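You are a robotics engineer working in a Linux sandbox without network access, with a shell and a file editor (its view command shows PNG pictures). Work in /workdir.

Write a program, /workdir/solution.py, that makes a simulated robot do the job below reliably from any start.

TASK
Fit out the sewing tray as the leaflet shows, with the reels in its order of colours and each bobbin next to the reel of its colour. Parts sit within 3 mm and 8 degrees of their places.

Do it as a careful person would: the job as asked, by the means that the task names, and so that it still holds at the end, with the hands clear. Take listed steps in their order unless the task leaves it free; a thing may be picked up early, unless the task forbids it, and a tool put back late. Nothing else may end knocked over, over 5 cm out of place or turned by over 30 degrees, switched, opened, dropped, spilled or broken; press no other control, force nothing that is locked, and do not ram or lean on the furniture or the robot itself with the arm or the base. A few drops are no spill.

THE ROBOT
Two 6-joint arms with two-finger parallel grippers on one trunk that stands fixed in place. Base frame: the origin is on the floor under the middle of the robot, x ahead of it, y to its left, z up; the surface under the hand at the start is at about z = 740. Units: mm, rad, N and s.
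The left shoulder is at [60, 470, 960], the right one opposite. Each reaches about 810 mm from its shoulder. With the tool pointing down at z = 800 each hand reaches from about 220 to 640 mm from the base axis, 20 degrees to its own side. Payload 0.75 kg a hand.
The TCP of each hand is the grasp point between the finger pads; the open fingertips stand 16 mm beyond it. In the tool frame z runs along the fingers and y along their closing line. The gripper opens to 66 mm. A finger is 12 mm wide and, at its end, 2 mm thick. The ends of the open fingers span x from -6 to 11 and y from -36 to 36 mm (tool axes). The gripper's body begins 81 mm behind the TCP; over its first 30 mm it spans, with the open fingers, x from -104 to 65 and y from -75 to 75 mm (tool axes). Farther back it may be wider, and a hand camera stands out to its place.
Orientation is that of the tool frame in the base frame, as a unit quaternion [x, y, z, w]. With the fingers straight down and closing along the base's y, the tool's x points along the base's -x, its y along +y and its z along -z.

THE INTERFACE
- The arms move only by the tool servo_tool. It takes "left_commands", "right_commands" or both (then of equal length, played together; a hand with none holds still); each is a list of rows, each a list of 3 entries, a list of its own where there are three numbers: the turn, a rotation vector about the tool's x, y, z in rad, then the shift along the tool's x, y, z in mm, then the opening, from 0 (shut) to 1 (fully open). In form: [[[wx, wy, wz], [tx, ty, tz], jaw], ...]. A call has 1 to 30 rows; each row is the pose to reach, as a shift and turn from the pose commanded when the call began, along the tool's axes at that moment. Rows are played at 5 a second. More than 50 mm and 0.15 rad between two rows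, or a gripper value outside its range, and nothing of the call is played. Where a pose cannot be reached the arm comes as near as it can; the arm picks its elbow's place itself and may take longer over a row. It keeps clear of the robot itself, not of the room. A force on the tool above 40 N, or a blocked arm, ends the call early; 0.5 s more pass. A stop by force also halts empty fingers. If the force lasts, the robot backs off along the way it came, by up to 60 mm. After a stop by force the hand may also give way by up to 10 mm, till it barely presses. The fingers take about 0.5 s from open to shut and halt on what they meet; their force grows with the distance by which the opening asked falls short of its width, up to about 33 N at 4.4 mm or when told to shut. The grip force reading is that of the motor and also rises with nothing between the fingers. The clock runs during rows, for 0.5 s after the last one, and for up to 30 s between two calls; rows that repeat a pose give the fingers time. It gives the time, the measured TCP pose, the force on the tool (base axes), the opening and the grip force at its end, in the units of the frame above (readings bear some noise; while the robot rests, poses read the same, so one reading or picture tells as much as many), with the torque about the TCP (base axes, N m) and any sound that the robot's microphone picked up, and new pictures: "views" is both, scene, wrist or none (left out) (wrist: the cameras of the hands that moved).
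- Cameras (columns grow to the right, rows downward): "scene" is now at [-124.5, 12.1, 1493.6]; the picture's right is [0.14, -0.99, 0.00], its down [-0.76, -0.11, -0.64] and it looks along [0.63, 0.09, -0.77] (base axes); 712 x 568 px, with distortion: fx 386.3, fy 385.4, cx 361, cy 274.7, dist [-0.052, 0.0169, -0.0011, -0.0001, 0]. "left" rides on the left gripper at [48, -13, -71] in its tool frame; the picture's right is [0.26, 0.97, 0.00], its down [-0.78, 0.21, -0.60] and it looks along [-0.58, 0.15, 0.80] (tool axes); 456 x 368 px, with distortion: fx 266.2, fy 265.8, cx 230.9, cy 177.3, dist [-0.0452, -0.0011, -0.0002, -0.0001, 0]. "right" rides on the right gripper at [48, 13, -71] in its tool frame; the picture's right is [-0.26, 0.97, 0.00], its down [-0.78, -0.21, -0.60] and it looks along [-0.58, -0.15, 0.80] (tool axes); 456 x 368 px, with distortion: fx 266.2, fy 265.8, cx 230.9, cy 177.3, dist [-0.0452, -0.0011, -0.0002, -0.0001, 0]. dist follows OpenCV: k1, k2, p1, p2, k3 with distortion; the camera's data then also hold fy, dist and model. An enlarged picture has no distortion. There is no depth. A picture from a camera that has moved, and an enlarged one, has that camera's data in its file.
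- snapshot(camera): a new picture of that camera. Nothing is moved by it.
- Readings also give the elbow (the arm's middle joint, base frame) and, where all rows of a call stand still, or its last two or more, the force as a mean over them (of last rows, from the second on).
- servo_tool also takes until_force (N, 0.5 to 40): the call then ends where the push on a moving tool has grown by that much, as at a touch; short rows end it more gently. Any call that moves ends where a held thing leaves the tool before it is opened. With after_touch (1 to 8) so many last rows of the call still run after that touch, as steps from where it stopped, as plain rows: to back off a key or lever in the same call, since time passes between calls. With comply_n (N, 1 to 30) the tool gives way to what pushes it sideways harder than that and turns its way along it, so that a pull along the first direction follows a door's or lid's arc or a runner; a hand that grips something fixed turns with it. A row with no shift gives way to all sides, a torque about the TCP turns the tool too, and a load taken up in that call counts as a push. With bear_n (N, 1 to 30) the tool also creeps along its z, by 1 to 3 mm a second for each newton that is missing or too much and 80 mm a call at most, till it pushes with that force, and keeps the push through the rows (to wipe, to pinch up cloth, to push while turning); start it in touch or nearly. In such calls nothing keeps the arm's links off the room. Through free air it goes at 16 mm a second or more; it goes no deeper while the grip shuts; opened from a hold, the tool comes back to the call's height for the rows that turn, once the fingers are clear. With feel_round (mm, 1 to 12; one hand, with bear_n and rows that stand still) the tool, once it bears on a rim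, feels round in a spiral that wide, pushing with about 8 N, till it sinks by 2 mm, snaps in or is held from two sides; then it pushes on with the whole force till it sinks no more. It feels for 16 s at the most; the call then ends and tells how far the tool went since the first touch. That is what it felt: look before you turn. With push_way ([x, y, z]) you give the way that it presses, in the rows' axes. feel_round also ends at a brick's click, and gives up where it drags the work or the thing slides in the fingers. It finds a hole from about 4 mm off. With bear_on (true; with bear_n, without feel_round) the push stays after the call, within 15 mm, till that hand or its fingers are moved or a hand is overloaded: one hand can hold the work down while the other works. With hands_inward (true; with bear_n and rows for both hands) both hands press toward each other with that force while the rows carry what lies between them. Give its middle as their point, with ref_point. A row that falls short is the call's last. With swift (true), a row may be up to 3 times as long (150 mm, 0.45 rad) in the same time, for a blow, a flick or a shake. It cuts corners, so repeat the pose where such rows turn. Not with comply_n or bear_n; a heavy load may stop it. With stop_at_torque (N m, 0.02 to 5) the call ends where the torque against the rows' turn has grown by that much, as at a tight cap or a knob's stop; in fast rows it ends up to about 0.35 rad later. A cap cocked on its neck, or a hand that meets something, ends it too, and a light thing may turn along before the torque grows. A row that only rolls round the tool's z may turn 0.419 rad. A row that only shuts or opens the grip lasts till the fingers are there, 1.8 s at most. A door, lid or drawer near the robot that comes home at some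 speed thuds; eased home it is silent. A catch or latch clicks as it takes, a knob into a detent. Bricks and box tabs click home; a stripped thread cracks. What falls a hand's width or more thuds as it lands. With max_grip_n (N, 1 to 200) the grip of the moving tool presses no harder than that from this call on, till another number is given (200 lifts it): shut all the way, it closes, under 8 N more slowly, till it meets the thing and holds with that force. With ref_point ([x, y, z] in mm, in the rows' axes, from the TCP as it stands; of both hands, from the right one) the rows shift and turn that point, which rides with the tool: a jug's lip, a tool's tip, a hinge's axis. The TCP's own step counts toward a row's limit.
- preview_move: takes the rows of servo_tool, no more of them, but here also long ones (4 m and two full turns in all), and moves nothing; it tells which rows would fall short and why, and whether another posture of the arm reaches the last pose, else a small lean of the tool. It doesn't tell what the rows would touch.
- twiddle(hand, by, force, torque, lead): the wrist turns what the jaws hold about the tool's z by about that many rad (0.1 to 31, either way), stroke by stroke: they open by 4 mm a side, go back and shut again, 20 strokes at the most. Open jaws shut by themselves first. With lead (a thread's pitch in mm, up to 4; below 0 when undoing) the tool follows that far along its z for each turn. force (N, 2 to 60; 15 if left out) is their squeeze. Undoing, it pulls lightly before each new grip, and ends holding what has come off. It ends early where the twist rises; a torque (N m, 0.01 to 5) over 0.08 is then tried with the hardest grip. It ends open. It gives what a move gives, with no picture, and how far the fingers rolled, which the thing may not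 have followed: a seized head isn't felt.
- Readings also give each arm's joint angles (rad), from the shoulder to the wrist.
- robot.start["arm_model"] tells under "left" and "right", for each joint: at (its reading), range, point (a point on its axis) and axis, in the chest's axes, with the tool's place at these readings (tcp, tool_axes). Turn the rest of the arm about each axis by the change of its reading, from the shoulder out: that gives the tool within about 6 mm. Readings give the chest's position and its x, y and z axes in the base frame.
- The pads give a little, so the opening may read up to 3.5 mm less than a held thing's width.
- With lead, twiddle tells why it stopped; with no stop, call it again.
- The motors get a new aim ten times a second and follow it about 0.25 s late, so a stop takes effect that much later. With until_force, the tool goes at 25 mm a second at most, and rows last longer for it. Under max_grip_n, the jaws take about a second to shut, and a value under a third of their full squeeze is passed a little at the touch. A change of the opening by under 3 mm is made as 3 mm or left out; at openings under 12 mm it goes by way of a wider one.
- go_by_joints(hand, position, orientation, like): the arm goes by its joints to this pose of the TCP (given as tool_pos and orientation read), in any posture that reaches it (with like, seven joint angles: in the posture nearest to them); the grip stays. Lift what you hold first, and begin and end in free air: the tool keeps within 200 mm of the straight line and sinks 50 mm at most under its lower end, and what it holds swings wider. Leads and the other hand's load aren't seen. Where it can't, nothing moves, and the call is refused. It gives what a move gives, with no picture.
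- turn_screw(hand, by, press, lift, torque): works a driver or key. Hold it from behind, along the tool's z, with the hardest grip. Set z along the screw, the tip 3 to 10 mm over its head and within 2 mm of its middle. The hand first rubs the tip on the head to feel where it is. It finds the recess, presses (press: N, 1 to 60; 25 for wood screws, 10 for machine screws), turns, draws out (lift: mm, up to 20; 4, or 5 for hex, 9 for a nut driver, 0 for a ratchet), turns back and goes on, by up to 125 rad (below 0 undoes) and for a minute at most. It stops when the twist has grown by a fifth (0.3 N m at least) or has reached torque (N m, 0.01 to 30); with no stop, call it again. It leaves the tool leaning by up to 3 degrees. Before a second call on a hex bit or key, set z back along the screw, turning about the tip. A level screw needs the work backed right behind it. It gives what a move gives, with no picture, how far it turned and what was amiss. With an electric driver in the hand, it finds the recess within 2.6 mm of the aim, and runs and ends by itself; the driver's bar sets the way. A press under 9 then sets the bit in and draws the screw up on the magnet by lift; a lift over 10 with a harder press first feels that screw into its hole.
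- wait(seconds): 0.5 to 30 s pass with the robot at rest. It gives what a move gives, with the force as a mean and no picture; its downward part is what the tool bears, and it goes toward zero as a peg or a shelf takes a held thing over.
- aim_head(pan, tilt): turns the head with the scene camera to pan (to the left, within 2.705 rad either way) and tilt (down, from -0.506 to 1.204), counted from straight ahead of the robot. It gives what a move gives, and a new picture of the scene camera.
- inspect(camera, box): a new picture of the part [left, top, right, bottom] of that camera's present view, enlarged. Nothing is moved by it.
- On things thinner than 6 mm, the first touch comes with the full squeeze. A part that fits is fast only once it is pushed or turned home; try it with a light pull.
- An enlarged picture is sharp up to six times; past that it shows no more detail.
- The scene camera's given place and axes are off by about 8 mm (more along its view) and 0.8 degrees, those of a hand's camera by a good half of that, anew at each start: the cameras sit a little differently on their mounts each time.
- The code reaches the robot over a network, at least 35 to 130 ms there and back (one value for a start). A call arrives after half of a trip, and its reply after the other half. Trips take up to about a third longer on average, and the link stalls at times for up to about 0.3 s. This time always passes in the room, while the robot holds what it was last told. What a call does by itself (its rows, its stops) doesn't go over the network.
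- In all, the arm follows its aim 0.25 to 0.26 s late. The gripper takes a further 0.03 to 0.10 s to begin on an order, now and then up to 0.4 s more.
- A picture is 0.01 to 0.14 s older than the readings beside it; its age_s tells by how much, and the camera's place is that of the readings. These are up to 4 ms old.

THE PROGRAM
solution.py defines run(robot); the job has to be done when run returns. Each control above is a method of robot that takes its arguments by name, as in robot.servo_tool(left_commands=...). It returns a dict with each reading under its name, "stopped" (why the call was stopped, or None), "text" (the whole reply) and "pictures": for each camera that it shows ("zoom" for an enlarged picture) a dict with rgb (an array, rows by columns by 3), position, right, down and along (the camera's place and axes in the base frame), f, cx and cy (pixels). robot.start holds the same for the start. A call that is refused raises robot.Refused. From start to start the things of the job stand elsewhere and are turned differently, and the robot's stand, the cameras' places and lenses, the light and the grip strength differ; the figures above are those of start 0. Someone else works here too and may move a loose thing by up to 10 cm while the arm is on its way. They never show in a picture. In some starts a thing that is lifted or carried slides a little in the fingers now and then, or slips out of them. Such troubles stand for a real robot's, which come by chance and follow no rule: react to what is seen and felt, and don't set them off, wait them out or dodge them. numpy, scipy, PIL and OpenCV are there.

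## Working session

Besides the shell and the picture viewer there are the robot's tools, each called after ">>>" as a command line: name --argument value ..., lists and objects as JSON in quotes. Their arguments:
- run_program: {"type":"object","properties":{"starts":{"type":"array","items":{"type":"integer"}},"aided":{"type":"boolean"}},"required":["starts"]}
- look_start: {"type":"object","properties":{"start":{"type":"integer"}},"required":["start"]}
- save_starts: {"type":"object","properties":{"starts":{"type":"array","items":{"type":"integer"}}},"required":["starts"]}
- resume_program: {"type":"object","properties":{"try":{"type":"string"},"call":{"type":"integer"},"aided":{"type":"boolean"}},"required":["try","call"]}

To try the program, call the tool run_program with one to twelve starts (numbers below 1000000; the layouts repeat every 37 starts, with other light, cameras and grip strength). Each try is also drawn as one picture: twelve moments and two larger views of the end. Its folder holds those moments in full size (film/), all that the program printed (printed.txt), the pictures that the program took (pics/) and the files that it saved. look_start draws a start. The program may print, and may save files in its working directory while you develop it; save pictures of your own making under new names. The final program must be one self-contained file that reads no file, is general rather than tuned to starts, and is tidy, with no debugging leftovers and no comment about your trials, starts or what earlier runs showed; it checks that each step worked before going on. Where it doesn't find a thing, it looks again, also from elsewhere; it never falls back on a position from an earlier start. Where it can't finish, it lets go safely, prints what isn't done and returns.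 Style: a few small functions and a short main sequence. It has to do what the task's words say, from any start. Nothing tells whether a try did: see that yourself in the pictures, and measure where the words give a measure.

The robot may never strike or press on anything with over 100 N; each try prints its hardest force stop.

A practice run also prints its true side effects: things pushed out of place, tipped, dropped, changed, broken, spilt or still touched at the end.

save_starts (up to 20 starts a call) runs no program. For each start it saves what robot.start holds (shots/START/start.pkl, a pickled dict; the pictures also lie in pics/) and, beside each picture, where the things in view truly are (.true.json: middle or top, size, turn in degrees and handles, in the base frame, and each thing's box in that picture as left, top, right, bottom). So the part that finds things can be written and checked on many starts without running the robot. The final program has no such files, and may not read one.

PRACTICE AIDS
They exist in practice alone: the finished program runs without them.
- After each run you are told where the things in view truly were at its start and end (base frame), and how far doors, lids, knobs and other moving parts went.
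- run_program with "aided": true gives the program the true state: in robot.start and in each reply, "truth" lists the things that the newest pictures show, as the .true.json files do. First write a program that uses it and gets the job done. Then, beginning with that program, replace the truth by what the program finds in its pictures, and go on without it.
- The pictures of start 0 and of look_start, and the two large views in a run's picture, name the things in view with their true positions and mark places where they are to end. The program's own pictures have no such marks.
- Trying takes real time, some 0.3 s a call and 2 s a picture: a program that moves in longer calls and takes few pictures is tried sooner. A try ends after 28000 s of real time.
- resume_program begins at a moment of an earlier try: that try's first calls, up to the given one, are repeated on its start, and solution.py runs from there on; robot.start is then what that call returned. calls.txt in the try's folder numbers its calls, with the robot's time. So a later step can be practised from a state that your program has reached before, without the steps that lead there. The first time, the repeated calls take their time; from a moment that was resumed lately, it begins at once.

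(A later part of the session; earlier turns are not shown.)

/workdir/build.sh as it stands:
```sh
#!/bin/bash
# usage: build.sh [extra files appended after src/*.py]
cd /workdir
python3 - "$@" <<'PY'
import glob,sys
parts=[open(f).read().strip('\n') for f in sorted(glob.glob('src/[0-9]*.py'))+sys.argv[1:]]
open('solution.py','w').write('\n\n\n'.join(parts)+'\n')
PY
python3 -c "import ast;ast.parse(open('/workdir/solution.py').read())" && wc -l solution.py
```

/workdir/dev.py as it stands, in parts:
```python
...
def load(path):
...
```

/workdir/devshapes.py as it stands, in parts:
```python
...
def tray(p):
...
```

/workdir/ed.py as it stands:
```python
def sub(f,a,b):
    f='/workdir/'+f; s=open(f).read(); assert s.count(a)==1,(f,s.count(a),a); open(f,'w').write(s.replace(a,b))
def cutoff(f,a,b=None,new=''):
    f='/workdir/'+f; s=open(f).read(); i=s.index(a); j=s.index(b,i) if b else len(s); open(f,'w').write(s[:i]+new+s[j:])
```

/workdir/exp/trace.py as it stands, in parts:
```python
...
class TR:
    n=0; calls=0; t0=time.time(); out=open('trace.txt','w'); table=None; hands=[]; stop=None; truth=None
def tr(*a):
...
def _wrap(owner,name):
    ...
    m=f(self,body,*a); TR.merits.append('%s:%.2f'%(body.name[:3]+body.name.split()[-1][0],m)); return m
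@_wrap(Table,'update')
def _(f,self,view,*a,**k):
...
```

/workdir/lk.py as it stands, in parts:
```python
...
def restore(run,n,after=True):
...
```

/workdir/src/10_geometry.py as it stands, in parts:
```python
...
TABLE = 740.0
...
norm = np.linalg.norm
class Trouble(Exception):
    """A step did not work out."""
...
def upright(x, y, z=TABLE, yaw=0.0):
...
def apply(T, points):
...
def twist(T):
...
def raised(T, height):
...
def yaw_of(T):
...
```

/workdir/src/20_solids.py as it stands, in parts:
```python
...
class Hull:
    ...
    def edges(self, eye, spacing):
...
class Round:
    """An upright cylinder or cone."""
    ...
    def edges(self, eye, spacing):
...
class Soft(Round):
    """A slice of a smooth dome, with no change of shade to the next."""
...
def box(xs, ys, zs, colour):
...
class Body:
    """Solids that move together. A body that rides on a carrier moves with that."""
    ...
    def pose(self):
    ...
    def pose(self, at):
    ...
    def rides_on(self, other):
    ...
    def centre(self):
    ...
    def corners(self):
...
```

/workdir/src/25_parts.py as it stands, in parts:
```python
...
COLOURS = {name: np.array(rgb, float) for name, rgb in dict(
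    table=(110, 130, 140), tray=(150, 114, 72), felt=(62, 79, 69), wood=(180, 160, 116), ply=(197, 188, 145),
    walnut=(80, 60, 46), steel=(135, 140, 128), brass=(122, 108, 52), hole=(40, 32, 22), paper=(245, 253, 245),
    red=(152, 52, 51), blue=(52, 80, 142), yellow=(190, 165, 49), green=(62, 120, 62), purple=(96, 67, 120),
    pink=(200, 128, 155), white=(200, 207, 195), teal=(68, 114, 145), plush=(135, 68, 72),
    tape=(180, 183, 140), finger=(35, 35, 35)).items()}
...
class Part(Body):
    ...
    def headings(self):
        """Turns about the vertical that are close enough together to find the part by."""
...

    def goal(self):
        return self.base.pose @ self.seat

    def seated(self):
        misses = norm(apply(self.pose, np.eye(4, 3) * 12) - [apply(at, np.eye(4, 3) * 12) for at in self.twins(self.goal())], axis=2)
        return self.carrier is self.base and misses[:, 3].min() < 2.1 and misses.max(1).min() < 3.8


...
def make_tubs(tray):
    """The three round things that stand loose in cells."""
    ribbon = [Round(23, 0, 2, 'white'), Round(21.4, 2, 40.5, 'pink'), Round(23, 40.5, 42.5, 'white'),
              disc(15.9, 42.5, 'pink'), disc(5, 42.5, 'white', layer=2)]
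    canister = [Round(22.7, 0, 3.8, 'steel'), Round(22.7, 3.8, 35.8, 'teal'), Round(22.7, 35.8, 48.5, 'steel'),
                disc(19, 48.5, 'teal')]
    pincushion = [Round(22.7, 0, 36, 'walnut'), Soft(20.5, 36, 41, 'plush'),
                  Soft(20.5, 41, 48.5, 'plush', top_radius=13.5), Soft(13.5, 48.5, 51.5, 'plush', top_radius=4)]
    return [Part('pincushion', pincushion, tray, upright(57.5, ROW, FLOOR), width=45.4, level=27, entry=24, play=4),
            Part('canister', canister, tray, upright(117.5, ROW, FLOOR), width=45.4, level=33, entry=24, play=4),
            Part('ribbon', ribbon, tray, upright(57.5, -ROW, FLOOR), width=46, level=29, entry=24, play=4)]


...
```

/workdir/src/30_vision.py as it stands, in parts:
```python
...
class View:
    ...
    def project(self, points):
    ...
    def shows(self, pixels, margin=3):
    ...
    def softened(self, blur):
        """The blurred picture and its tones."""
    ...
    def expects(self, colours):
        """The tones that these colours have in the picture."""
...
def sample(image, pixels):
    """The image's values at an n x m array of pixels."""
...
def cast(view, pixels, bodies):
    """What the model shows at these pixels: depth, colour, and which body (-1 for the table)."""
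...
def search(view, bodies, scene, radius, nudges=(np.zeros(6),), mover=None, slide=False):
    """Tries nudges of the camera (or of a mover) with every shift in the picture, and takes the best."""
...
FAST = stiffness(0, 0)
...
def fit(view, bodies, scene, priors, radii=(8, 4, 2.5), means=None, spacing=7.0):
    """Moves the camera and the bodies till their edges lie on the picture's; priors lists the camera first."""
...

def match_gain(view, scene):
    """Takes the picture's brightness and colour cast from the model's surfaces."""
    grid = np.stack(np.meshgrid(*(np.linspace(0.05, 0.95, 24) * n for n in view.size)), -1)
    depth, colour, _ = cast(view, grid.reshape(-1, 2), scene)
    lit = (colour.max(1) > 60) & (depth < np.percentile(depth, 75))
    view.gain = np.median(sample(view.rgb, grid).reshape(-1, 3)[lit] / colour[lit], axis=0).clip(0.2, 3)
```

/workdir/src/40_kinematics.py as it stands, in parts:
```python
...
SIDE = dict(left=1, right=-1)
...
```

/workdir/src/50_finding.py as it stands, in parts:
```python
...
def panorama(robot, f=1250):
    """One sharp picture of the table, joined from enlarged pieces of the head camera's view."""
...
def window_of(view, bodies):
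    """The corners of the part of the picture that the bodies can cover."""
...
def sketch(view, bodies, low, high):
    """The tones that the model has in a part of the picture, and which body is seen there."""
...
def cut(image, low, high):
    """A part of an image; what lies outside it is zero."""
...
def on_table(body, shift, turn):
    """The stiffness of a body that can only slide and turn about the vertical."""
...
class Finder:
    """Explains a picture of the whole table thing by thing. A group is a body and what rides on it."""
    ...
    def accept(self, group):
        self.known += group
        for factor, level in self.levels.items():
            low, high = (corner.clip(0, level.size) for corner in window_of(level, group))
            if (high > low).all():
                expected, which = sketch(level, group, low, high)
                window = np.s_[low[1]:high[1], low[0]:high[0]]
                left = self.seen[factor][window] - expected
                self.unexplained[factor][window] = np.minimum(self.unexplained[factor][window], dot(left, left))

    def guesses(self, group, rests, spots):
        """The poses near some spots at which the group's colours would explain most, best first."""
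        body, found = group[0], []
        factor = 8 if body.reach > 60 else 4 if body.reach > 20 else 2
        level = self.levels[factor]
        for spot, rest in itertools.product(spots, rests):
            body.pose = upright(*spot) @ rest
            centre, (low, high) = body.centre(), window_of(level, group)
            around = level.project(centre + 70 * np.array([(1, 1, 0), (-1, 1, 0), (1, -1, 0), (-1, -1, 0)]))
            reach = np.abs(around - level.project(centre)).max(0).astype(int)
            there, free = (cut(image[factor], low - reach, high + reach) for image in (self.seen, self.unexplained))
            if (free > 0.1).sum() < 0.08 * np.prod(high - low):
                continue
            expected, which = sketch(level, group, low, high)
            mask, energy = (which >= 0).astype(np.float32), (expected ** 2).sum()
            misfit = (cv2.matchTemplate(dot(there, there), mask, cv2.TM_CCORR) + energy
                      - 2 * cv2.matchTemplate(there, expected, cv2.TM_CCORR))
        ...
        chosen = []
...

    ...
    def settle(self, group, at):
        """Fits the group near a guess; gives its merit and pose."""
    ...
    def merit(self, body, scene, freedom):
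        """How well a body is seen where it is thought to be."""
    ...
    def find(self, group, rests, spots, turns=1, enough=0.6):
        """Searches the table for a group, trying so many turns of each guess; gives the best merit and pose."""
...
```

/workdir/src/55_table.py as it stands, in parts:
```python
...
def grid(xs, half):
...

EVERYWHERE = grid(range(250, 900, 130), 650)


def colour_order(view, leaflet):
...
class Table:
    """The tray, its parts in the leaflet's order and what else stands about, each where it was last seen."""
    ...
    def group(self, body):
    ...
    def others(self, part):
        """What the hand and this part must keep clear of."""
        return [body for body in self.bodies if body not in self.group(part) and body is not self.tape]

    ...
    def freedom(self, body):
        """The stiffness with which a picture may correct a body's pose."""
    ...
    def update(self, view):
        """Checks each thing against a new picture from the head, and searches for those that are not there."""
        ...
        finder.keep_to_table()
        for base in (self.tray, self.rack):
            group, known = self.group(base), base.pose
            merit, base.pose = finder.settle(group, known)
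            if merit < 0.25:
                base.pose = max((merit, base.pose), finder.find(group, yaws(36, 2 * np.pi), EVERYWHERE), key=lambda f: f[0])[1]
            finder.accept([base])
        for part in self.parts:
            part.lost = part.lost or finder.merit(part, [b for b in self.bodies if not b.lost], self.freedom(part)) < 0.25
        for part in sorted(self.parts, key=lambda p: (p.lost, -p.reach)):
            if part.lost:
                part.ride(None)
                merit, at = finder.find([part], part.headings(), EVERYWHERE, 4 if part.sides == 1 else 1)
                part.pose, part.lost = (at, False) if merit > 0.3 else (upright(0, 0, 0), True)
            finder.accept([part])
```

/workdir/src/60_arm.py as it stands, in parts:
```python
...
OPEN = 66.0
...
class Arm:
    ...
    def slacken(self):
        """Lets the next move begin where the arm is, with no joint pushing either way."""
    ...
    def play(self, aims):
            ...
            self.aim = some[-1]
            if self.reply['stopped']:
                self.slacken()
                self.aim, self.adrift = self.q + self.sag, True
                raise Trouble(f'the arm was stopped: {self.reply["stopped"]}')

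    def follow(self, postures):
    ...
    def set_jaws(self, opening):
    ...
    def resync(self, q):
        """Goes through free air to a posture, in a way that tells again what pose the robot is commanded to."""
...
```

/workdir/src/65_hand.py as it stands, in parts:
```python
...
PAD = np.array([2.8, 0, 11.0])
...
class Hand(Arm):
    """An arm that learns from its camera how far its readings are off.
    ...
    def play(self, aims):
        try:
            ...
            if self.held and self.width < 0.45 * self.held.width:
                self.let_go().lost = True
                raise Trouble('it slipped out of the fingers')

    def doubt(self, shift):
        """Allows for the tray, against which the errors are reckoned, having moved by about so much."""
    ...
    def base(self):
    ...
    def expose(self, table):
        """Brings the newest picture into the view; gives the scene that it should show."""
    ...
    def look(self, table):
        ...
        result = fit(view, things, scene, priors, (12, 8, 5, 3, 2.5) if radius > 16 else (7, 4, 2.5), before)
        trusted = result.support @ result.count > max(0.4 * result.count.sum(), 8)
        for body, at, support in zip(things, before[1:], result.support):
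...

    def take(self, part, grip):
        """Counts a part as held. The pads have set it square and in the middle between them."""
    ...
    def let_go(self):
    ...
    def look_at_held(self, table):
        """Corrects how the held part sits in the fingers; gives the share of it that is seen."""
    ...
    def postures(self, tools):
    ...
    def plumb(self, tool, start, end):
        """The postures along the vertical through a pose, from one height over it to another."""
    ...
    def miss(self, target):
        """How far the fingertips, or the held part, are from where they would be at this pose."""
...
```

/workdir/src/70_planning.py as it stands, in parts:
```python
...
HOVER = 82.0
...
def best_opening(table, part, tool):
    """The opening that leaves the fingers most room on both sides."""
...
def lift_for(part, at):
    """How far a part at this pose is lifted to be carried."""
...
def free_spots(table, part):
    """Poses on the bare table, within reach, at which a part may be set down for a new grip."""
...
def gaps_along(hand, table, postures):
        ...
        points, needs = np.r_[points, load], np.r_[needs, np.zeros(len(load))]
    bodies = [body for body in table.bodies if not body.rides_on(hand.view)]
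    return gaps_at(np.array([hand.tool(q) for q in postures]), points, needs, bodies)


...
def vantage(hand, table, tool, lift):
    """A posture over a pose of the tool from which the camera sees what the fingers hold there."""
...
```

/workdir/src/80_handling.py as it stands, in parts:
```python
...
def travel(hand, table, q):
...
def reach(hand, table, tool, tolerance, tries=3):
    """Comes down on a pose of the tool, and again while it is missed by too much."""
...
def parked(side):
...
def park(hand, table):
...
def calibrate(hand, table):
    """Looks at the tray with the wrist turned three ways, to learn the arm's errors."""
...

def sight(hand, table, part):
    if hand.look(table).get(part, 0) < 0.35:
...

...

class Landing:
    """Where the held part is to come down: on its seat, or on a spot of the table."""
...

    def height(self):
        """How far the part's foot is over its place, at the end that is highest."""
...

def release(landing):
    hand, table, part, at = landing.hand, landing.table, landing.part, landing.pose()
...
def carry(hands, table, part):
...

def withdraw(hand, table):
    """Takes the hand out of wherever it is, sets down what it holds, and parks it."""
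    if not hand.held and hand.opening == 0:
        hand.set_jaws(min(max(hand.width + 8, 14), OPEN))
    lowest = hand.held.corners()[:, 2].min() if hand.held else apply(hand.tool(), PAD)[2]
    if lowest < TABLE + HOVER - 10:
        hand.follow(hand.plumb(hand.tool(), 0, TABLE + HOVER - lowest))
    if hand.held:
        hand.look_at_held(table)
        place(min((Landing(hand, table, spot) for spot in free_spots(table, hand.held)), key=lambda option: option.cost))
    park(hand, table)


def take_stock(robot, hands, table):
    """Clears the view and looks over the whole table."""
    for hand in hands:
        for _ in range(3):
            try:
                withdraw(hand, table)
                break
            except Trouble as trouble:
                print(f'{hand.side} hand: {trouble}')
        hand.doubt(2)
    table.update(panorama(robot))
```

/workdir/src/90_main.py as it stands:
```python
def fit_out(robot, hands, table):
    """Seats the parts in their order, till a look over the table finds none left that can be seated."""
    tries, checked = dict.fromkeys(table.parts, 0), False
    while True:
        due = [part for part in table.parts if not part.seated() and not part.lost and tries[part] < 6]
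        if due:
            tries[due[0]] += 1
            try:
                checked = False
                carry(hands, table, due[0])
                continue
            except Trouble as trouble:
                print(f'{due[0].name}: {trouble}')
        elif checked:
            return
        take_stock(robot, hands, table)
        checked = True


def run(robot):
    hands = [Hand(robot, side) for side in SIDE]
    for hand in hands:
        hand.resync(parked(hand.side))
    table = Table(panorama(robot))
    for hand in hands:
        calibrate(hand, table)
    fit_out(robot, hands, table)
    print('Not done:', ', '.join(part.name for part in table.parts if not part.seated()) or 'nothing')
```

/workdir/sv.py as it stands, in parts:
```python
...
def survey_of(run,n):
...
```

```bash
cd /workdir; export OMP_NUM_THREADS=1; cat > t41.py <<'E'
from sv import *
def presence(self,body,scene):
    level=self.levels[2]; low,high=window_of(level,[body])
    rest=[b for b in scene if b is not body]
    (there,which),(gone,_)=sketch(level,[body]+rest,low,high),sketch(level,rest,low,high)
    seen=cut(self.seen[2],low,high)
    own=cv2.erode((which==0).astype(np.uint8),np.ones((2,2)))>0
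    a,b=(norm((seen-m)[own],axis=1) for m in (there,gone))
    return (b-a).sum()/(norm((there-gone)[own],axis=1).sum()+1e-6)
for run,n in (('014_start1',43),('014_start1',179),('014_start1',251),('014_start3',206),('014_start3',228),('014_start3',274)):
    v,T=survey_of(run,n); v.pose=T.camera; F=Finder(v)
    m,T.tray.pose=F.settle(T.group(T.tray),T.tray.pose)
    sc=[b for b in T.bodies if not b.lost]
    print(run,n,'tray %.2f'%m)
    print('  seated',' '.join('%s:%.2f/%.2f'%(p.name[:3]+p.name.split()[-1][0],presence(F,p,sc),F.merit(p,sc,T.freedom(p))) for p in T.parts if p.carrier and p.rides_on(T.tray)))
    o=[]
    for p in T.parts:
        if not p.rides_on(T.tray) and not p.lost and (p.base is T.tray or p.base.rides_on(T.tray)):
            k=p.local; a=presence(F,p,sc); p.pose=p.goal(); o.append('%s:(%.2f) %.2f/%.2f'%(p.name[:3]+p.name.split()[-1][0],a,presence(F,p,sc),F.merit(p,sc,T.freedom(p)))); p.local=k
    print('  absent',' '.join(o))
E
python3 t41.py
```

```text
014_start1 43 tray 0.76
  seated lond:0.68/0.86 shod:0.79/0.94 shod:0.79/0.46
  absent redr:(0.76) -0.59/0.06 blur:(0.55) -0.81/0.00 yelr:(0.80) -0.75/0.07 grer:(0.68) -0.60/0.00 purr:(0.63) -0.66/0.00 rair:(0.81) -0.81/0.00 redb:(0.80) -0.57/0.07 blub:(0.85) -0.89/0.00 yelb:(0.83) -0.74/0.03 greb:(0.79) -0.70/0.03 purb:(0.85) -0.75/0.00 pinp:(0.71) -0.46/0.16 canc:(0.32) -0.82/0.00 ribr:(0.70) -0.84/0.00 blob:(0.70) -0.38/0.15
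014_start1 179 tray 0.71
  seated lond:0.44/0.65 shod:0.49/0.54 shod:0.52/0.14 redr:0.64/0.76 blur:0.53/0.62 yelr:0.62/0.41 grer:0.59/0.66 purr:0.59/0.66 rair:0.49/0.39 redb:0.77/0.73 blub:0.75/0.47 yelb:0.77/0.73 greb:0.72/0.70 purb:0.73/0.77 pinp:0.76/0.24
  absent canc:(0.26) -0.81/0.00 ribr:(0.70) -0.85/0.00 blob:(0.73) -0.32/0.12
014_start1 251 tray 0.59
  seated lond:0.32/0.52 shod:0.37/0.53 redr:0.66/0.77 blur:0.54/0.62 yelr:0.63/0.44 grer:0.58/0.64 purr:0.59/0.66 rair:0.48/0.18 redb:0.77/0.77 blub:0.76/0.57 yelb:0.77/0.74 greb:0.72/0.75 purb:0.77/0.82 canc:0.66/0.62 blob:0.85/0.71 thit:0.62/0.44
  absent shod:(0.15) -0.19/0.00 pinp:(0.73) 0.77/0.37 ribr:(0.58) -0.84/0.00 neec:(0.43) -0.72/0.00
014_start3 206 tray 0.76
  seated lond:0.39/0.65 shod:0.40/0.50 shod:0.79/0.81 redr:0.67/0.68 blur:0.55/0.65 purr:0.61/0.73 rair:0.50/0.42 redb:0.81/0.77 blub:0.80/0.77 yelb:0.76/0.62 greb:0.68/0.56
  absent grer:(0.62) -0.47/0.01 purb:(0.43) -0.72/0.00 pinp:(0.74) -0.38/0.15 canc:(0.52) -0.80/0.00 ribr:(0.68) -0.83/0.00 blob:(0.72) -0.29/0.12
014_start3 228 tray 0.75
  seated lond:0.38/0.62 shod:0.24/0.32 shod:0.58/0.22 redr:0.67/0.70 blur:0.55/0.65 purr:0.59/0.71 rair:0.48/0.36 redb:0.81/0.64 blub:0.81/0.69 yelb:0.79/0.75 greb:0.72/0.49 purb:0.79/0.69 pinp:0.74/0.54
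  absent grer:(0.62) -0.47/0.02 canc:(0.50) -0.80/0.00 ribr:(0.70) -0.83/0.00 blob:(0.72) -0.27/0.10
014_start3 274 tray 0.70
  seated lond:0.31/0.47 shod:0.14/0.00 shod:0.16/0.00 redr:0.67/0.70 blur:0.55/0.63 purr:0.58/0.69 rair:0.47/0.37 redb:0.81/0.64 blub:0.81/0.70 yelb:0.79/0.75 greb:0.71/0.48 purb:0.80/0.67 pinp:0.74/0.58 canc:0.66/0.65 ribr:0.74/0.76
  absent grer:(0.62) -0.47/0.00
```

```bash
cd /workdir; export OMP_NUM_THREADS=1; for r in 014_start1 014_start3; do grep -c "  look" runs/$r/trace.txt; grep "  look" runs/$r/trace.txt | grep -v ":0\.[1-9]" | cut -c1-120 | head -12; done; grep -h "  look" runs/014_start1/trace.txt | sed -n '100,112p' | cut -c1-260; python3 - <<'E'
import re,collections,numpy as np,glob
S=collections.defaultdict(list)
for f in glob.glob('/workdir/runs/01[34]_start*/trace.txt'):
    for l in open(f):
        if '  look' in l:
            for k,v in re.findall(r'(\w{4}):(\d\.\d\d)',l):
                if float(v)>0: S[k].append(float(v))
for k,v in S.items(): print(k,len(v),np.percentile(v,[1,5,25,50,75]).round(2))
E
```

```text
265
[238 430s]   look 86 l corr -0.3 0.3 -0.5 | -1 -2 1 purr:1.00 redb:1.00
[243 434s]   look 88 l corr -0.0 0.0 0.1 | -0 -0 0 purr:1.00
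[435 775s]   look 159 l corr -0.4 -0.3 -0.2 | 0 -0 0 purb:1.00
[470 835s]   look 172 r corr 0.0 0.0 0.0 | 0 0 0 trat:0.00 pinp:0.00
[792 1345s]   look 254 r corr 0.0 0.0 0.0 | 0 0 0 trat:0.00 lond:0.00 shod:0.00 greb:0.00 purb:0.00 pinp:0.00 canc:0.00 
[810 1372s]   look 258 r corr 0.0 0.0 0.0 | 0 0 0 trat:0.00 lond:0.00 shod:0.00 yelb:0.00 greb:0.00 purb:0.00 pinp:0.00 
[827 1398s]   look 262 r corr 0.0 0.0 0.0 | 0 0 0 trat:0.00 lond:0.00 shod:0.00 greb:0.00 purb:0.00 pinp:0.00 canc:0.00 
256
[357 593s]   look 104 l corr 0.0 0.0 0.0 | 0 0 0 
[414 661s]   look 115 l corr 0.0 0.0 0.0 | 0 0 0 racr:0.00 rair:0.00
[416 664s]   look 116 l corr 0.0 0.0 0.0 | 0 0 0 racr:0.00 rair:0.00
[418 666s]   look 117 l corr 0.0 0.0 0.0 | 0 0 0 racr:0.00 rair:0.00
[488 788s]   look 142 l corr 0.0 0.0 0.0 | 0 0 0 trat:0.00 racr:0.00 lond:0.00 blur:0.00
[527 856s]   look 157 l corr -0.7 1.1 -0.3 | -1 -1 1 blub:1.00
[529 858s]   look 158 l corr -0.0 0.0 0.3 | -0 0 0 blub:1.00
[674 1129s]   look 207 r corr -0.2 -3.3 -0.2 | 3 0 -2 purb:1.00
[282 496s]   look 102 r corr 0.1 0.1 -0.2 | 0 -1 -0 trat:0.53 lond:0.72 shod:0.82 shod:0.13 grer:0.97 pinp:0.57
[284 500s]   look 103 r corr 0.2 0.1 -0.3 | -1 -0 -1 trat:0.50 lond:0.68 shod:0.82 shod:0.11 grer:0.91 pinp:1.00
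[286 502s]   look 104 r corr -0.1 0.3 0.1 | 1 1 -0 trat:0.54 lond:0.71 shod:0.81 shod:0.08 grer:0.91 purr:0.77 pinp:0.94
[288 505s]   look 105 r corr -0.3 -0.3 0.0 | 1 0 -1 trat:0.60 lond:0.69 shod:0.89 shod:0.13 yelr:0.79 grer:0.96 purr:0.85 pinp:0.61
[292 512s]   look 106 l corr -1.7 -2.1 -1.4 | 0 -1 4 rair:0.91
[294 514s]   look 107 l corr 0.3 -0.0 -0.5 | 0 -0 -0 rair:0.88
[296 516s]   look 108 l corr 0.4 -0.0 -0.7 | -0 0 -0 rair:0.70
[298 517s]   look 109 l corr -0.0 -0.1 -0.1 | -0 -0 -0 rair:0.69
[303 528s]   look 110 l corr -0.3 0.4 0.4 | -0 -2 -1 trat:0.81 racr:0.94 lond:0.70 blur:0.37 yelr:0.66 grer:0.96 redb:1.00 greb:0.79
[306 534s]   look 111 l corr 0.3 0.3 0.2 | 1 -1 -1 trat:0.90 racr:0.88 lond:0.85 yelr:0.68 grer:0.75 redb:1.00 greb:0.83
[309 539s]   look 112 l corr 0.1 -0.3 -0.2 | 1 0 -1 trat:0.33 racr:0.93 lond:0.99 yelr:0.64 grer:0.65 redb:1.00 greb:0.70
[311 543s]   look 113 l corr -0.3 0.3 0.0 | -0 -1 -0 trat:0.40 racr:1.00 lond:1.00 yelr:0.60 grer:0.50 greb:0.80
[313 545s]   look 114 l corr 0.0 0.0 -0.3 | 1 -0 -1 trat:0.39 racr:0.95 lond:0.89 yelr:0.60 grer:0.61 rair:0.43 redb:1.00 greb:0.80
trat 424 [0.2  0.36 0.49 0.61 0.73]
racr 217 [0.2  0.37 0.76 0.9  0.97]
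lond 356 [0.2  0.52 0.69 0.81 0.93]
shod 416 [0.01 0.05 0.75 0.85 0.92]
blur 102 [0.1  0.31 0.62 0.78 0.88]
yelb 97 [0.02 0.1  0.47 0.74 0.91]
greb 140 [0.18 0.32 0.58 0.8  0.95]
rair 168 [0.28 0.34 0.45 0.57 0.69]
thit 85 [0.14 0.21 0.53 0.76 0.84]
redb 70 [0.21 0.25 0.69 0.93 1.  ]
pinp 126 [0.02 0.11 0.17 0.24 0.54]
ribr 87 [0.14 0.52 0.86 0.93 0.96]
blob 77 [0.12 0.16 0.48 0.74 0.94]
redr 85 [0.27 0.46 0.76 0.83 0.91]
yelr 57 [0.03 0.32 0.6  0.67 0.75]
grer 98 [0.12 0.27 0.66 0.84 0.93]
purr 140 [0.17 0.32 0.74 0.84 0.9 ]
blub 54 [0.06 0.26 0.55 0.78 0.92]
purb 98 [0.18 0.24 0.5  0.66 0.81]
canc 91 [0.31 0.6  0.69 0.76 0.83]
neec 52 [0.05 0.1  0.78 0.92 1.  ]
```

```bash
cd /workdir; export OMP_NUM_THREADS=1; grep -n "look" runs/014_start1/trace.txt | sed -n '/look 170/,/look 178/p' | cut -c1-200; python3 lk.py 014_start1 r170 171 r171 177
```

```text
421:[465 829s]   look 170 r corr 0.1 -0.0 -0.1 | 0 0 -0 trat:0.36 lond:0.00 shod:1.00 purr:0.00 pinp:0.70
423:[468 833s]   look 171 r corr -0.0 -0.1 0.2 | -0 -0 0 trat:0.16 shod:1.00 pinp:0.51
424:[470 835s]   look 172 r corr 0.0 0.0 0.0 | 0 0 0 trat:0.00 pinp:0.00
426:[474 845s]   look 173 r corr -0.1 -0.3 0.3 | 1 -2 -4 trat:0.48 lond:0.65 shod:0.94 shod:0.02 grer:0.95 purr:0.89 rair:0.38 purb:0.81 canc:0.70 ribr:0.60 thit:0.81
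430:[476 848s]   look 174 r corr -0.0 0.1 -0.0 | 1 0 -0 trat:0.50 lond:0.65 shod:0.86 shod:0.12 grer:0.47 purr:0.94 rair:0.49 purb:0.85 canc:0.74
434:[480 858s]   look 175 r corr -0.2 0.1 0.3 | 1 -1 0 trat:0.44 lond:0.74 shod:0.85 shod:0.11 purr:0.83
437:[482 862s]   look 176 r corr 0.1 0.1 -0.2 | -0 0 0 trat:0.42 lond:0.73 shod:0.86 shod:0.13 purr:0.82
440:[484 870s]   look 177 r corr -0.0 0.0 0.1 | 1 0 0 trat:0.45 lond:0.74 shod:0.86 shod:0.02 purr:0.82 pinp:0.24
441:[486 877s]   look 178 r corr 0.1 -0.1 0.0 | 0 -1 -2 trat:0.47 lond:0.63 shod:0.91 shod:0.17 grer:0.95 purr:0.90 rair:0.41 purb:0.86 pinp:0.30 canc:0.79 ribr:0.78 thit:0.71
```

View /workdir/v/a.png

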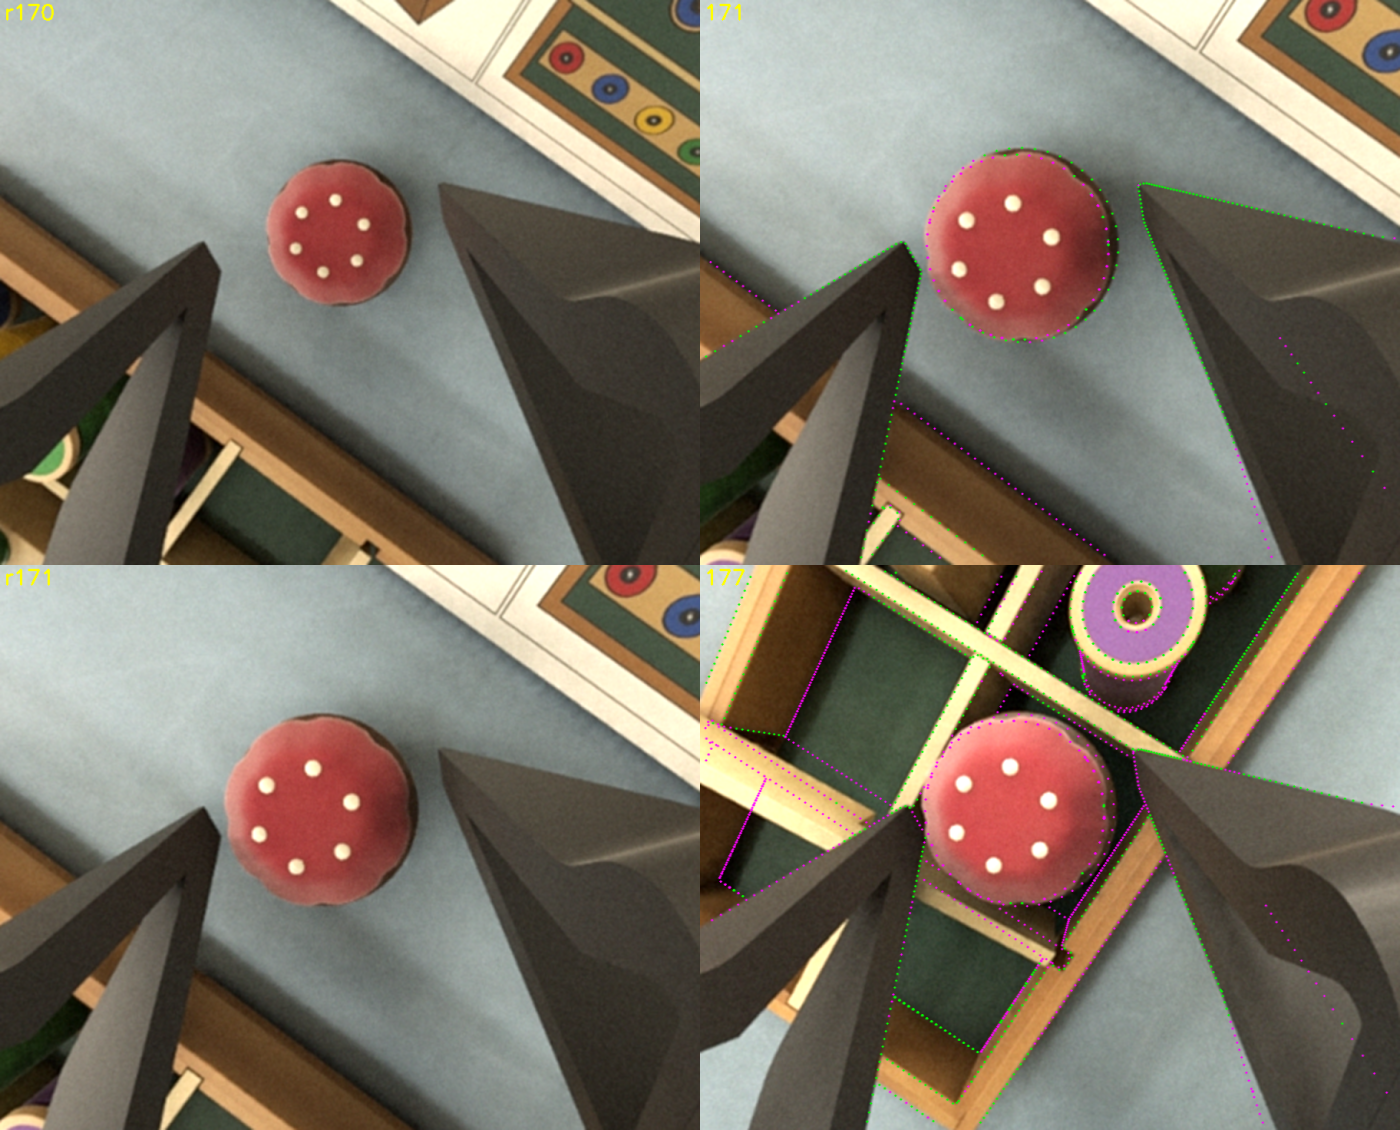

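```bash
cd /workdir; export OMP_NUM_THREADS=1; cat > t42.py <<'E'
from lk import *
import re,glob
cases=[]
for run in ('014_start1','014_start3'):
    for l in open(f'runs/{run}/trace.txt'):
        m=re.search(r'look (\d+) .*pinp:',l)
        if m:
            n=int(m.group(1)); h,T=restore(run,n); p=next(p for p in T.parts if p.name=='pincushion')
            if run=='014_start1' and n>208: continue
            if norm(p.centre()-h.view.pose[:3,3])<230: sc=h.expose(T); cases.append((run,n,h,T,p,sc))
print(len(cases)); cases=cases[::2]
def score(solids,show=False):
    o=[]
    for run,n,h,T,p,sc in cases:
        p.solids=solids; k=p.local; r=fit(h.view,[p],sc,[FAST,on_table(p,1.5,0.01)],(4,2.5)); p.local=k
        if r.count[0]>3: o.append(r.support[0])
    if show: print(np.array(o))
    return np.mean(o),np.percentile(o,20)
def shape(zb,r1,z1,r2,z2,r3,z3): return [Round(22.7,0,zb,'walnut'),Soft(r1,zb,z1,'plush'),Soft(r1,z1,z2,'plush',top_radius=r2),Soft(r2,z2,z3,'plush',top_radius=r3)]
x=[36,20.5,41,13.5,48.5,4,51.5]; best=score(shape(*x),True); print(best)
t0=time.time()
for col in ((135,68,72),(150,75,78),(160,85,88),(140,60,62),(165,70,72)):
    COLOURS['plush']=np.array(col,float); print(col,score(shape(*x)))
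COLOURS['plush']=np.array((150,75,78),float)
for col in ((80,60,46),(65,48,38),(95,72,55),(90,66,46)):
    COLOURS['walnut']=np.array(col,float); print(col,score(shape(*x)))
COLOURS['walnut']=np.array((80,60,46),float); best=score(shape(*x))
for it in range(2):
  for i,d in ((0,1.5),(1,.5),(2,1.5),(3,1.5),(4,1),(6,1)):
    for s in (1,-1):
        while time.time()-t0<420:
            y=list(x); y[i]+=s*d
            if not y[0]<y[2]<y[4]<y[6]: break
            sc=score(shape(*y))
            if sc[0]>best[0]+0.002: x,best=y,sc; print(x,best)
            else: break
score(shape(*x),True)
E
timeout 560 python3 t42.py
```

```text
61
[0.77 0.92 1.   0.59 1.   0.61 0.68 0.47 0.3  0.29 0.17 0.09 0.32 0.07 0.71 0.45 0.24 0.27 0.18 0.14 0.17 0.13 0.27 0.2  0.24 0.31 0.19 0.19 0.24 0.14 0.26]
(np.float64(0.37451822018108316), np.float64(0.17015263852001133))
(135, 68, 72) (np.float64(0.3747750226098869), np.float64(0.17015263852001133))
(150, 75, 78) (np.float64(0.39360112724662877), np.float64(0.17431360796969533))
(160, 85, 88) (np.float64(0.40621810607907843), np.float64(0.22819921478763128))
(140, 60, 62) (np.float64(0.3304604756323431), np.float64(0.10743734512577549))
(165, 70, 72) (np.float64(0.3579630959946609), np.float64(0.15939684968167112))
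(80, 60, 46) (np.float64(0.3936024577797584), np.float64(0.17431360796969533))
(65, 48, 38) (np.float64(0.41190832237504865), np.float64(0.2319128253685699))
(95, 72, 55) (np.float64(0.3337811631481054), np.float64(0.09975479186208812))
(90, 66, 46) (np.float64(0.37320002878749875), np.float64(0.16861373294234153))
[34.5, 20.5, 41, 13.5, 48.5, 4, 51.5] (np.float64(0.40788565756836265), np.float64(0.19273056021187968))
[0.77 0.91 1.   0.63 1.   0.69 0.64 0.51 0.4  0.24 0.22 0.14 0.19 0.04 0.89 0.6  0.32 0.4  0.44 0.2  0.06 0.16 0.26 0.25 0.25 0.25 0.23 0.2  0.22 0.17 0.34]
```

```bash
cd /workdir; export OMP_NUM_THREADS=1; cat > e1.py <<'E'
from ed import *
sub('src/25_parts.py',"plush=(135, 68, 72)","plush=(150, 80, 83)")
sub('src/25_parts.py',"[Round(22.7, 0, 36, 'walnut'), Soft(20.5, 36, 41, 'plush'),","[Round(22.7, 0, 35, 'walnut'), Soft(20.5, 35, 41, 'plush'),")
sub('src/25_parts.py',"width=46, level=29","width=43.5, level=29")
# presence
sub('src/30_vision.py',"def match_gain(",'''def presence(view, body, scene):
    """From -1 to 1, how much better the picture's colours fit the scene with this body than without it."""
    pixels = view.project(body.corners())
    pixels = np.stack(np.meshgrid(*np.linspace(pixels.min(0), pixels.max(0), 60).T), -1).reshape(-1, 2)
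    _, there, which = cast(view, pixels, scene)
    own = (which == scene.index(body)) & view.shows(pixels)
    if own.sum() < 12:
        return 0.0
    seen = sample(view.softened(0.7)[1], pixels[None, own])[0]
    there, gone = view.expects(there[own]), view.expects(cast(view, pixels[own], [b for b in scene if b is not body])[1])
    return (norm(seen - gone, axis=1) - norm(seen - there, axis=1)).sum() / (norm(there - gone, axis=1).sum() + 10)


def match_gain(''')
# arm
sub('src/60_arm.py',"""            if self.reply['stopped']:
                self.slacken()
                self.aim, self.adrift = self.q + self.sag, True
                raise Trouble(f'the arm was stopped: {self.reply["stopped"]}')
""","""            short = next((why for key, why in self.reply.items() if 'out of reach' in key), None)
            astray = np.abs(self.aim - self.sag - self.q).max() > 0.12 and 'it did not follow its command'
            if self.reply['stopped'] or short or astray:
                self.slacken()
                self.aim, self.adrift = self.q + self.sag, True
                raise Trouble(f'the arm stopped: {self.reply["stopped"] or short or astray}')
""")
sub('src/55_table.py',"EVERYWHERE = grid(range(250, 900, 130), 650)\n","""EVERYWHERE = grid(range(250, 900, 130), 650)
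TRUNK = Body('trunk', [box((-200, 195), (-600, 600), (0, 860), 'finger')], np.eye(4))
""")
E
python3 e1.py; python3 - <<'E'
import pickle,numpy as np,sys
sys.path.insert(0,'/workdir')
from core import *
# how far do readings trail the aim at the end of calls (incl. mid-way chunks)?
for r in ('014_start1',):
    L=pickle.load(open(f'/workdir/runs/{r}/calls.pkl','rb'))
    print([ (i,len(k.get('left_commands',k.get('right_commands',[])))) for i,(n,k,rep) in enumerate(L) if n=='servo_tool' and len(k.get('left_commands',k.get('right_commands',[])))>24][:10])
    print(L[40][2]['text'])
E
```

```text
[(64, 25), (65, 25), (66, 25), (79, 26), (80, 25), (81, 25), (91, 26), (92, 25), (93, 25), (325, 27)]
taken
```

```bash
cd /workdir; export OMP_NUM_THREADS=1; cat > e2.py <<'E'
from ed import *
sub('src/25_parts.py',"    def goal(self):",'''    def lose(self):
        """Takes the part out of the scene till it is found again."""
        self.carrier, self.local, self.lost = None, upright(0, 0, 0), True

    def goal(self):''')
sub('src/65_hand.py',"self.let_go().lost = True","self.let_go().lose()")
sub('src/65_hand.py',"trusted = result.support @ result.count > max(0.4 * result.count.sum(), 8)",
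 "trusted = result.support @ result.count > 8 and (result.support > 0.4) @ result.count > 0.25 * result.count.sum()")
sub('src/55_table.py',"return [body for body in self.bodies if body not in self.group(part) and body is not self.tape]","return [body for body in self.bodies if body not in self.group(part) and body is not self.tape] + [TRUNK]")
sub('src/70_planning.py',"bodies = [body for body in table.bodies if not body.rides_on(hand.view)]","bodies = [body for body in table.bodies if not body.rides_on(hand.view)] + [TRUNK]")
cutoff('src/55_table.py',"        for base in (self.tray, self.rack):\n            group, known",None,'''        for base in (self.tray, self.rack):
            group, known = self.group(base), base.pose
            found = [finder.settle(group, known)]
            if found[0][0] < 0.35:
                rests = [upright(0, 0, 0, yaw_of(known) + turn) for turn in np.arange(-0.9, 0.91, 0.15)]
                found.append(finder.find(group, rests, known[:2, 3] + 90 * np.array(grid((-130, 0, 130), 130)) / 130))
            base.pose = max(found, key=lambda f: f[0])[1]
            finder.accept([base])
        about = sorted((part for part in self.parts if not isinstance(part.carrier, View)), key=lambda part: -part.reach)
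        doubtful = [part for part in about if part.lost or not self.confirms(finder, part)]
        finder.accept([part for part in about if part not in doubtful])
        for part in doubtful:
            known = part.carrier, part.local
            there = not part.lost and presence(finder.levels[2], part, self.bodies) > 0
            part.lose()
            merit, at = finder.find([part], part.headings(), EVERYWHERE, 4 if part.sides == 1 else 1)
            if merit > 0.3 or there:
                (part.carrier, part.local), part.lost = (None, at) if merit > 0.3 else known, False
                finder.accept([part])
            else:
                part.lose()

    def confirms(self, finder, part):
        """Whether a picture from the head shows a part where it is thought to be."""
        if part.rides_on(self.tray):
            return presence(finder.levels[2], part, self.bodies) > -0.1
        return finder.merit(part, self.bodies, self.freedom(part)) > 0.3
''')
sub('src/50_finding.py','''        self.known += group
        for factor, level in self.levels.items():
            low, high = (corner.clip(0, level.size) for corner in window_of(level, group))
            if (high > low).all():
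                expected, which = sketch(level, group, low, high)
''','''        self.known += group
        for (factor, level), body in itertools.product(self.levels.items(), group):
            low, high = (corner.clip(0, level.size) for corner in window_of(level, [body]))
            if (high > low).all():
                expected, _ = sketch(level, self.known, low, high)
''')
sub('src/50_finding.py',"(expected ** 2).sum()\n","(expected ** 2).sum() + 1e-6\n")
cutoff('src/80_handling.py',"def sight(","class Landing",'''def sight(hand, table, part, support=0.0):
    """Makes sure that the hand's camera shows a part in its place, with at least this share of its edges."""
    seen = hand.look(table).get(part, 0)
    if seen < support or seen < 0.4 and presence(hand.view, part, table.bodies + hand.fingers) < -0.05:
        raise Trouble('it is not where it should be')


def pick(hand, table, part, grip):
    hand.opening, lift = best_opening(table, part, part.pose @ grip), lift_for(part, part.pose)
    travel(hand, table, vantage(hand, table, part.pose @ grip, lift))
    sight(hand, table, part, 0.3)
    above = part.corners()[:, 2].max() + 14 - apply(part.pose @ grip, PAD)[2]
    reach(hand, table, raised(part.pose @ grip, above), 3)
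    sight(hand, table, part, 0.2)
    for _ in range(3):
        reach(hand, table, part.pose @ grip, 1.5, 2)
        sight(hand, table, part)
        if hand.miss(part.pose @ grip) < 1.8:
            break
    hand.set_jaws(0)
    if not max(part.width - 5, 2) < hand.width < part.width + 2.5:
        raise Trouble('the fingers did not close on it')
    hand.look(table)
    hand.take(part, grip)
    hand.follow(hand.plumb(hand.tool(), 0, lift))
    hand.look_at_held(table)


''')
cutoff('src/80_handling.py',"    def height(self):","def release(",'''    def heights(self):
        """How far the two ends of the part's foot are over their places."""
        foot = np.array([(x, 0, 0) for x in (self.part.low[0], self.part.high[0])])
        return (apply(self.part.pose, foot) - apply(self.pose(), foot))[:, 2]

    def height(self):
        return self.heights().max()

    def look(self):
        seen = self.hand.look(self.table)
        self.hand.look_at_held(self.table)
        return seen

    def engage(self):
        """Brings a close-fitting part into the mouth of its seat, sliding it round on the rim where it catches."""
        hand, depth = self.hand, self.entry - 6
        reach(hand, self.table, self.tool(self.entry + 3), 0.8)
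        shift, height = np.zeros(3), self.entry - 1.5
        for radius in (0, 0.8, 1.5):
            tool = pose(shift) @ self.tool()
            circle = [pose((radius * np.cos(a), radius * np.sin(a), depth)) @ tool for a in np.arange(8) * np.pi / 4]
            hand.follow([*hand.plumb(tool, height, depth), *hand.postures(circle + [raised(tool, depth)])[:9 * bool(radius)]])
            self.look()
            if self.height() < self.entry - 3.5:
                hand.slacken()
                return True
            if np.ptp(self.heights()) > 4:
                break
            shift, height = shift + (self.pose() - self.part.pose)[:3, 3] * (1, 1, 0), depth
        return False

    def hover(self):
        """Brings a part with room around it just over its place."""
        for _ in range(3):
            reach(self.hand, self.table, self.tool(3), 1.0 if self.entry else 3)
            self.look()
            if self.hand.miss(self.tool(self.height())) < (1.3 if self.entry else 4):
                break

    def lower(self, line):
        """Lowers the part along a pose of the tool; tells whether it has come down."""
        for press in (1.5, 3, 4):
            over = self.tool()[2, 3] - line[2, 3]
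            self.hand.follow(self.hand.plumb(line, over + self.height(), over - press)[1:])
            self.look()
            if not 1.5 < self.height() < 7:
                break
            line = self.tool()
        return self.height() < 3.5

    def attempt(self):
        """One try at setting the part down from just above; where it fails, the part is drawn out again."""
        hand = self.hand
        if self.entry and self.part.play < 2:
            down = self.engage() and self.lower(hand.tool())
            hand.slacken()
        else:
            self.hover()
            down = self.lower(hand.tool(hand.asked))
        if not down:
            hand.follow(hand.plumb(hand.tool(), 0, max(self.entry + 8 - self.heights().min(), 5)))
            self.look()
        return down


def place(landing):
    hand, table, part = landing.hand, landing.table, landing.part
    if np.isinf(landing.cost):
        raise Trouble('it cannot be set down as it is held')
    travel(hand, table, hand.postures(landing.tool(lift_for(part, landing.pose()))))
    seen = landing.look()
    if landing.entry and max(seen.get(body, 0) for body in table.group(table.tray)) < 0.35:
        raise Trouble('the tray is not where it should be')
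    reach(hand, table, landing.tool(landing.entry + 14), 2.5)
    landing.look()
    if not any(landing.attempt() for _ in range(5)):
        raise Trouble('it does not go in')
    release(landing)


''')
cutoff('src/80_handling.py',"def withdraw(",None,'''def withdraw(hand, table):
    """Takes the hand, with what it holds, out of wherever it is and parks it."""
    if not hand.held and hand.opening == 0:
        hand.set_jaws(min(max(hand.width + 8, 14), OPEN))
    lowest = hand.held.corners()[:, 2].min() if hand.held else apply(hand.tool(), PAD)[2]
    if lowest < TABLE + HOVER - 10:
        hand.follow(hand.plumb(hand.tool(), 0, TABLE + HOVER - lowest))
    park(hand, table)


def take_stock(robot, hands, table):
    """Clears the view and looks over the whole table."""
    for hand in hands:
        for _ in range(3):
            try:
                withdraw(hand, table)
                break
            except Trouble as trouble:
                print(f'{hand.side} hand: {trouble}')
        hand.doubt(2)
    table.update(panorama(robot))


def unload(hand, table, seat):
    """Sets down what a hand still holds: on its seat if that is to be tried, or else on the table."""
    hand.look_at_held(table)
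    landings = [Landing(hand, table)] if seat else []
    if not landings or np.isinf(landings[0].cost):
        landings = [Landing(hand, table, spot) for spot in free_spots(table, hand.held)]
    place(min(landings, key=lambda landing: landing.cost))
''')
open('/workdir/src/90_main.py','w').write('''def fit_out(robot, hands, table):
    """Seats the parts in their order, till a look over the table finds none left that can be seated."""
    failures, checked = dict.fromkeys(table.parts, 0), False
    while True:
        holder = next((hand for hand in hands if hand.held), None)
        due = [part for part in table.parts if part.due() and failures[part] < 4]
        part = holder.held if holder else due[0] if due else None
        if part and failures[part] < 7:
            try:
                checked = False
                if holder:
                    unload(holder, table, seat=failures[part] % 2)
                else:
                    carry(hands, table, part)
                continue
            except Trouble as trouble:
                failures[part] += 1
                print(f'{part.name}: {trouble}')
        elif checked:
            return
        take_stock(robot, hands, table)
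        checked = True


def run(robot):
    hands = [Hand(robot, side) for side in SIDE]
    for hand in hands:
        hand.resync(parked(hand.side))
    table = Table(panorama(robot))
    for hand in hands:
        calibrate(hand, table)
    fit_out(robot, hands, table)
    print('Not done:', ', '.join(part.name for part in table.parts if not part.seated()) or 'nothing')
''')
sub('src/25_parts.py',"    def seated(self):",'''    def due(self):
        """Whether the part is still to be seated, and can be."""
        return not (self.lost or self.seated()) and (not isinstance(self.base, Part) or self.base.seated())

    def seated(self):''')
sub('exp/trace.py',"@_wrap(Table,'update')","""@_wrap(globals(),'presence')
def _(f,view,body,scene):
    m=f(view,body,scene); TR.merits.append('%s:p%.2f'%(body.name[:3]+body.name.split()[-1][0],m))
    if view.f<400: tr('  presence %.2f'%m,body.name)
    return m
@_wrap(Table,'update')""")
sub('exp/trace.py',"stop=None; truth=None","stop=None; truth=None; merits=[]")
E
python3 e2.py; cat > t43.py <<'E'
from sv import *
for run,n in (('014_start1',179),('014_start1',251),('014_start3',77),('014_start3',89),('014_start3',274)):
    v,T=survey_of(run,n); before=[b.pose for b in T.bodies]; t0=time.time(); T.update(v); print(run,n,'%.0fs'%(time.time()-t0))
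    for b,at in zip(T.bodies,before):
        if norm(b.pose-at)>1.5 and not b.carrier: print('   moved',b.name,twist(at),'->',twist(b.pose),'LOST' if b.lost else '')
E
python3 t43.py; python3 t23.py 2>&1 | tail -14
```

```text
014_start1 179 2s
   moved tray [483.31 -66.9  740.    -0.     0.    -1.63] -> [485.83 -68.52 740.    -0.     0.    -1.65] 
   moved rack [317.76  64.48 740.     0.    -0.    -1.68] -> [322.43  66.04 740.     0.    -0.    -1.7 ] 
014_start1 251 2s
   moved tray [485.84 -68.5  740.    -0.     0.    -1.65] -> [486.58 -66.38 740.    -0.     0.    -1.65] 
   moved short divider [ 490.54 -159.36  740.     -0.     -0.     -0.04] -> [0. 0. 0. 0. 0. 0.] LOST
014_start3 77 2s
   moved tray [596.6  -62.22 740.     0.    -0.    -1.49] -> [599.5  -58.84 740.     0.    -0.    -1.48] 
   moved yellow reel [304.89   0.72 740.     0.    -0.     0.52] -> [0. 0. 0. 0. 0. 0.] LOST
014_start3 89 2s
   moved purple reel [596.47 283.63 740.    -0.    -0.     0.  ] -> [637.93 316.24 740.     0.     0.     0.  ] 
014_start3 274 3s
   moved rack [399.29   7.98 740.    -0.     0.    -1.42] -> [400.28   6.53 740.    -0.     0.    -1.41] 
   moved block [ 324.47 -176.92  822.5     0.01    0.01   -0.52] -> [0. 0. 0. 0. 0. 0.] LOST
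2 .77 .94 .42 .90 .77 .94 .74 .82 .91 .92 .86 .82 .66 .86 .84 .80 .97 .96 .97 .96 .97 10 [-4. -3.] [-3. -3.] [-3. -3.] rbygp
0 .78 .95 .43 .87 .73 .96 .74 .83 .88 .93 .90 .83 .63 .87 .87 .89 .97 .95 .96 .96 .95 10 [-2. 10.] [-1.  7.] [-11.   6.] rbygp
3 .70 .94 .42 .91 .77 .98 .79 .80 .87 .91 .88 .79 .72 .88 .87 .83 .97 .96 .97 .97 .95 10 [-4. -0.] [-3. -1.] [-6. -2.] rbygp
1 .76 .93 .45 .91 .84 .92 .70 .79 .89 .89 .91 .84 .72 .89 .85 .80 .97 .97 .95 .97 .96 11 [-2. -8.] [-3. -8.] [-5. -8.] rbygp
4 .60 .93 .42 .87 .69 .87 .83 .81 .90 .93 .88 .79 .70 .85 .83 .82 .97 .96 .84 .96 .97 11 [ 5. -5.] [ 5. -4.] [ 4. -4.] rbygp
6 .45 .83 .42 .80 .78 .95 .83 .81 .88 .92 .86 .80 .65 .86 .84 .86 .97 .97 .85 .97 .96 11 [-4.  3.] [-3.  1.] [-7.  0.] rbygp
5 .41 .96 .37 .89 .89 .90 .86 .56 .92 .95 .90 .81 .68 .89 .87 .83 .95 .94 .96 .96 .94 11 [-4. -2.] [-3. -0.] [-3.  0.] rbygp
7 .90 .80 .37 .86 .81 .86 .76 .85 .89 .95 .91 .83 .65 .89 .86 .83 .97 .95 .94 .95 .96 10 [-2. -5.] [-2. -4.] [-0. -4.] rbygp
8 .66 .95 .18 .87 .95 .98 .89 .85 .89 .92 .90 .85 .66 .85 .85 .76 .97 .97 .95 .97 .96 10 [-4. -5.] [-4. -5.] [-3. -4.] rbygp
10 .68 .97 .39 .89 .79 .96 .84 .83 .92 .88 .91 .76 .66 .89 .87 .78 .97 .96 .97 .96 .95 11 [ -2. -11.] [-1. -9.] [ 2. -9.] rbygp
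9 .73 .95 .31 .80 .73 .93 .82 .81 .87 .93 .91 .82 .71 .82 .85 .82 .97 .94 .96 .96 .97 11 [-4. -3.] [-3. -2.] [-1. -2.] rbygp
11 .53 .96 .32 .88 .72 .91 .72 .80 .87 .87 .87 .78 .63 .86 .84 .78 .96 .94 .92 .93 .94 10 [-9.  8.] [-10.   7.] [-12.   7.] rbygp
['rail', 'block', 'pincushion', 'canister', 'ribbon', 'needle case', 'red reel', 'blue reel', 'yellow reel', 'green reel', 'purple reel', 'thimble', 'red bobbin', 'blue bobbin', 'yellow bobbin', 'green bobbin', 'purple bobbin']
```

```bash
cd /workdir; ./build.sh exp/trace.py
```

```text
1773 solution.py
```

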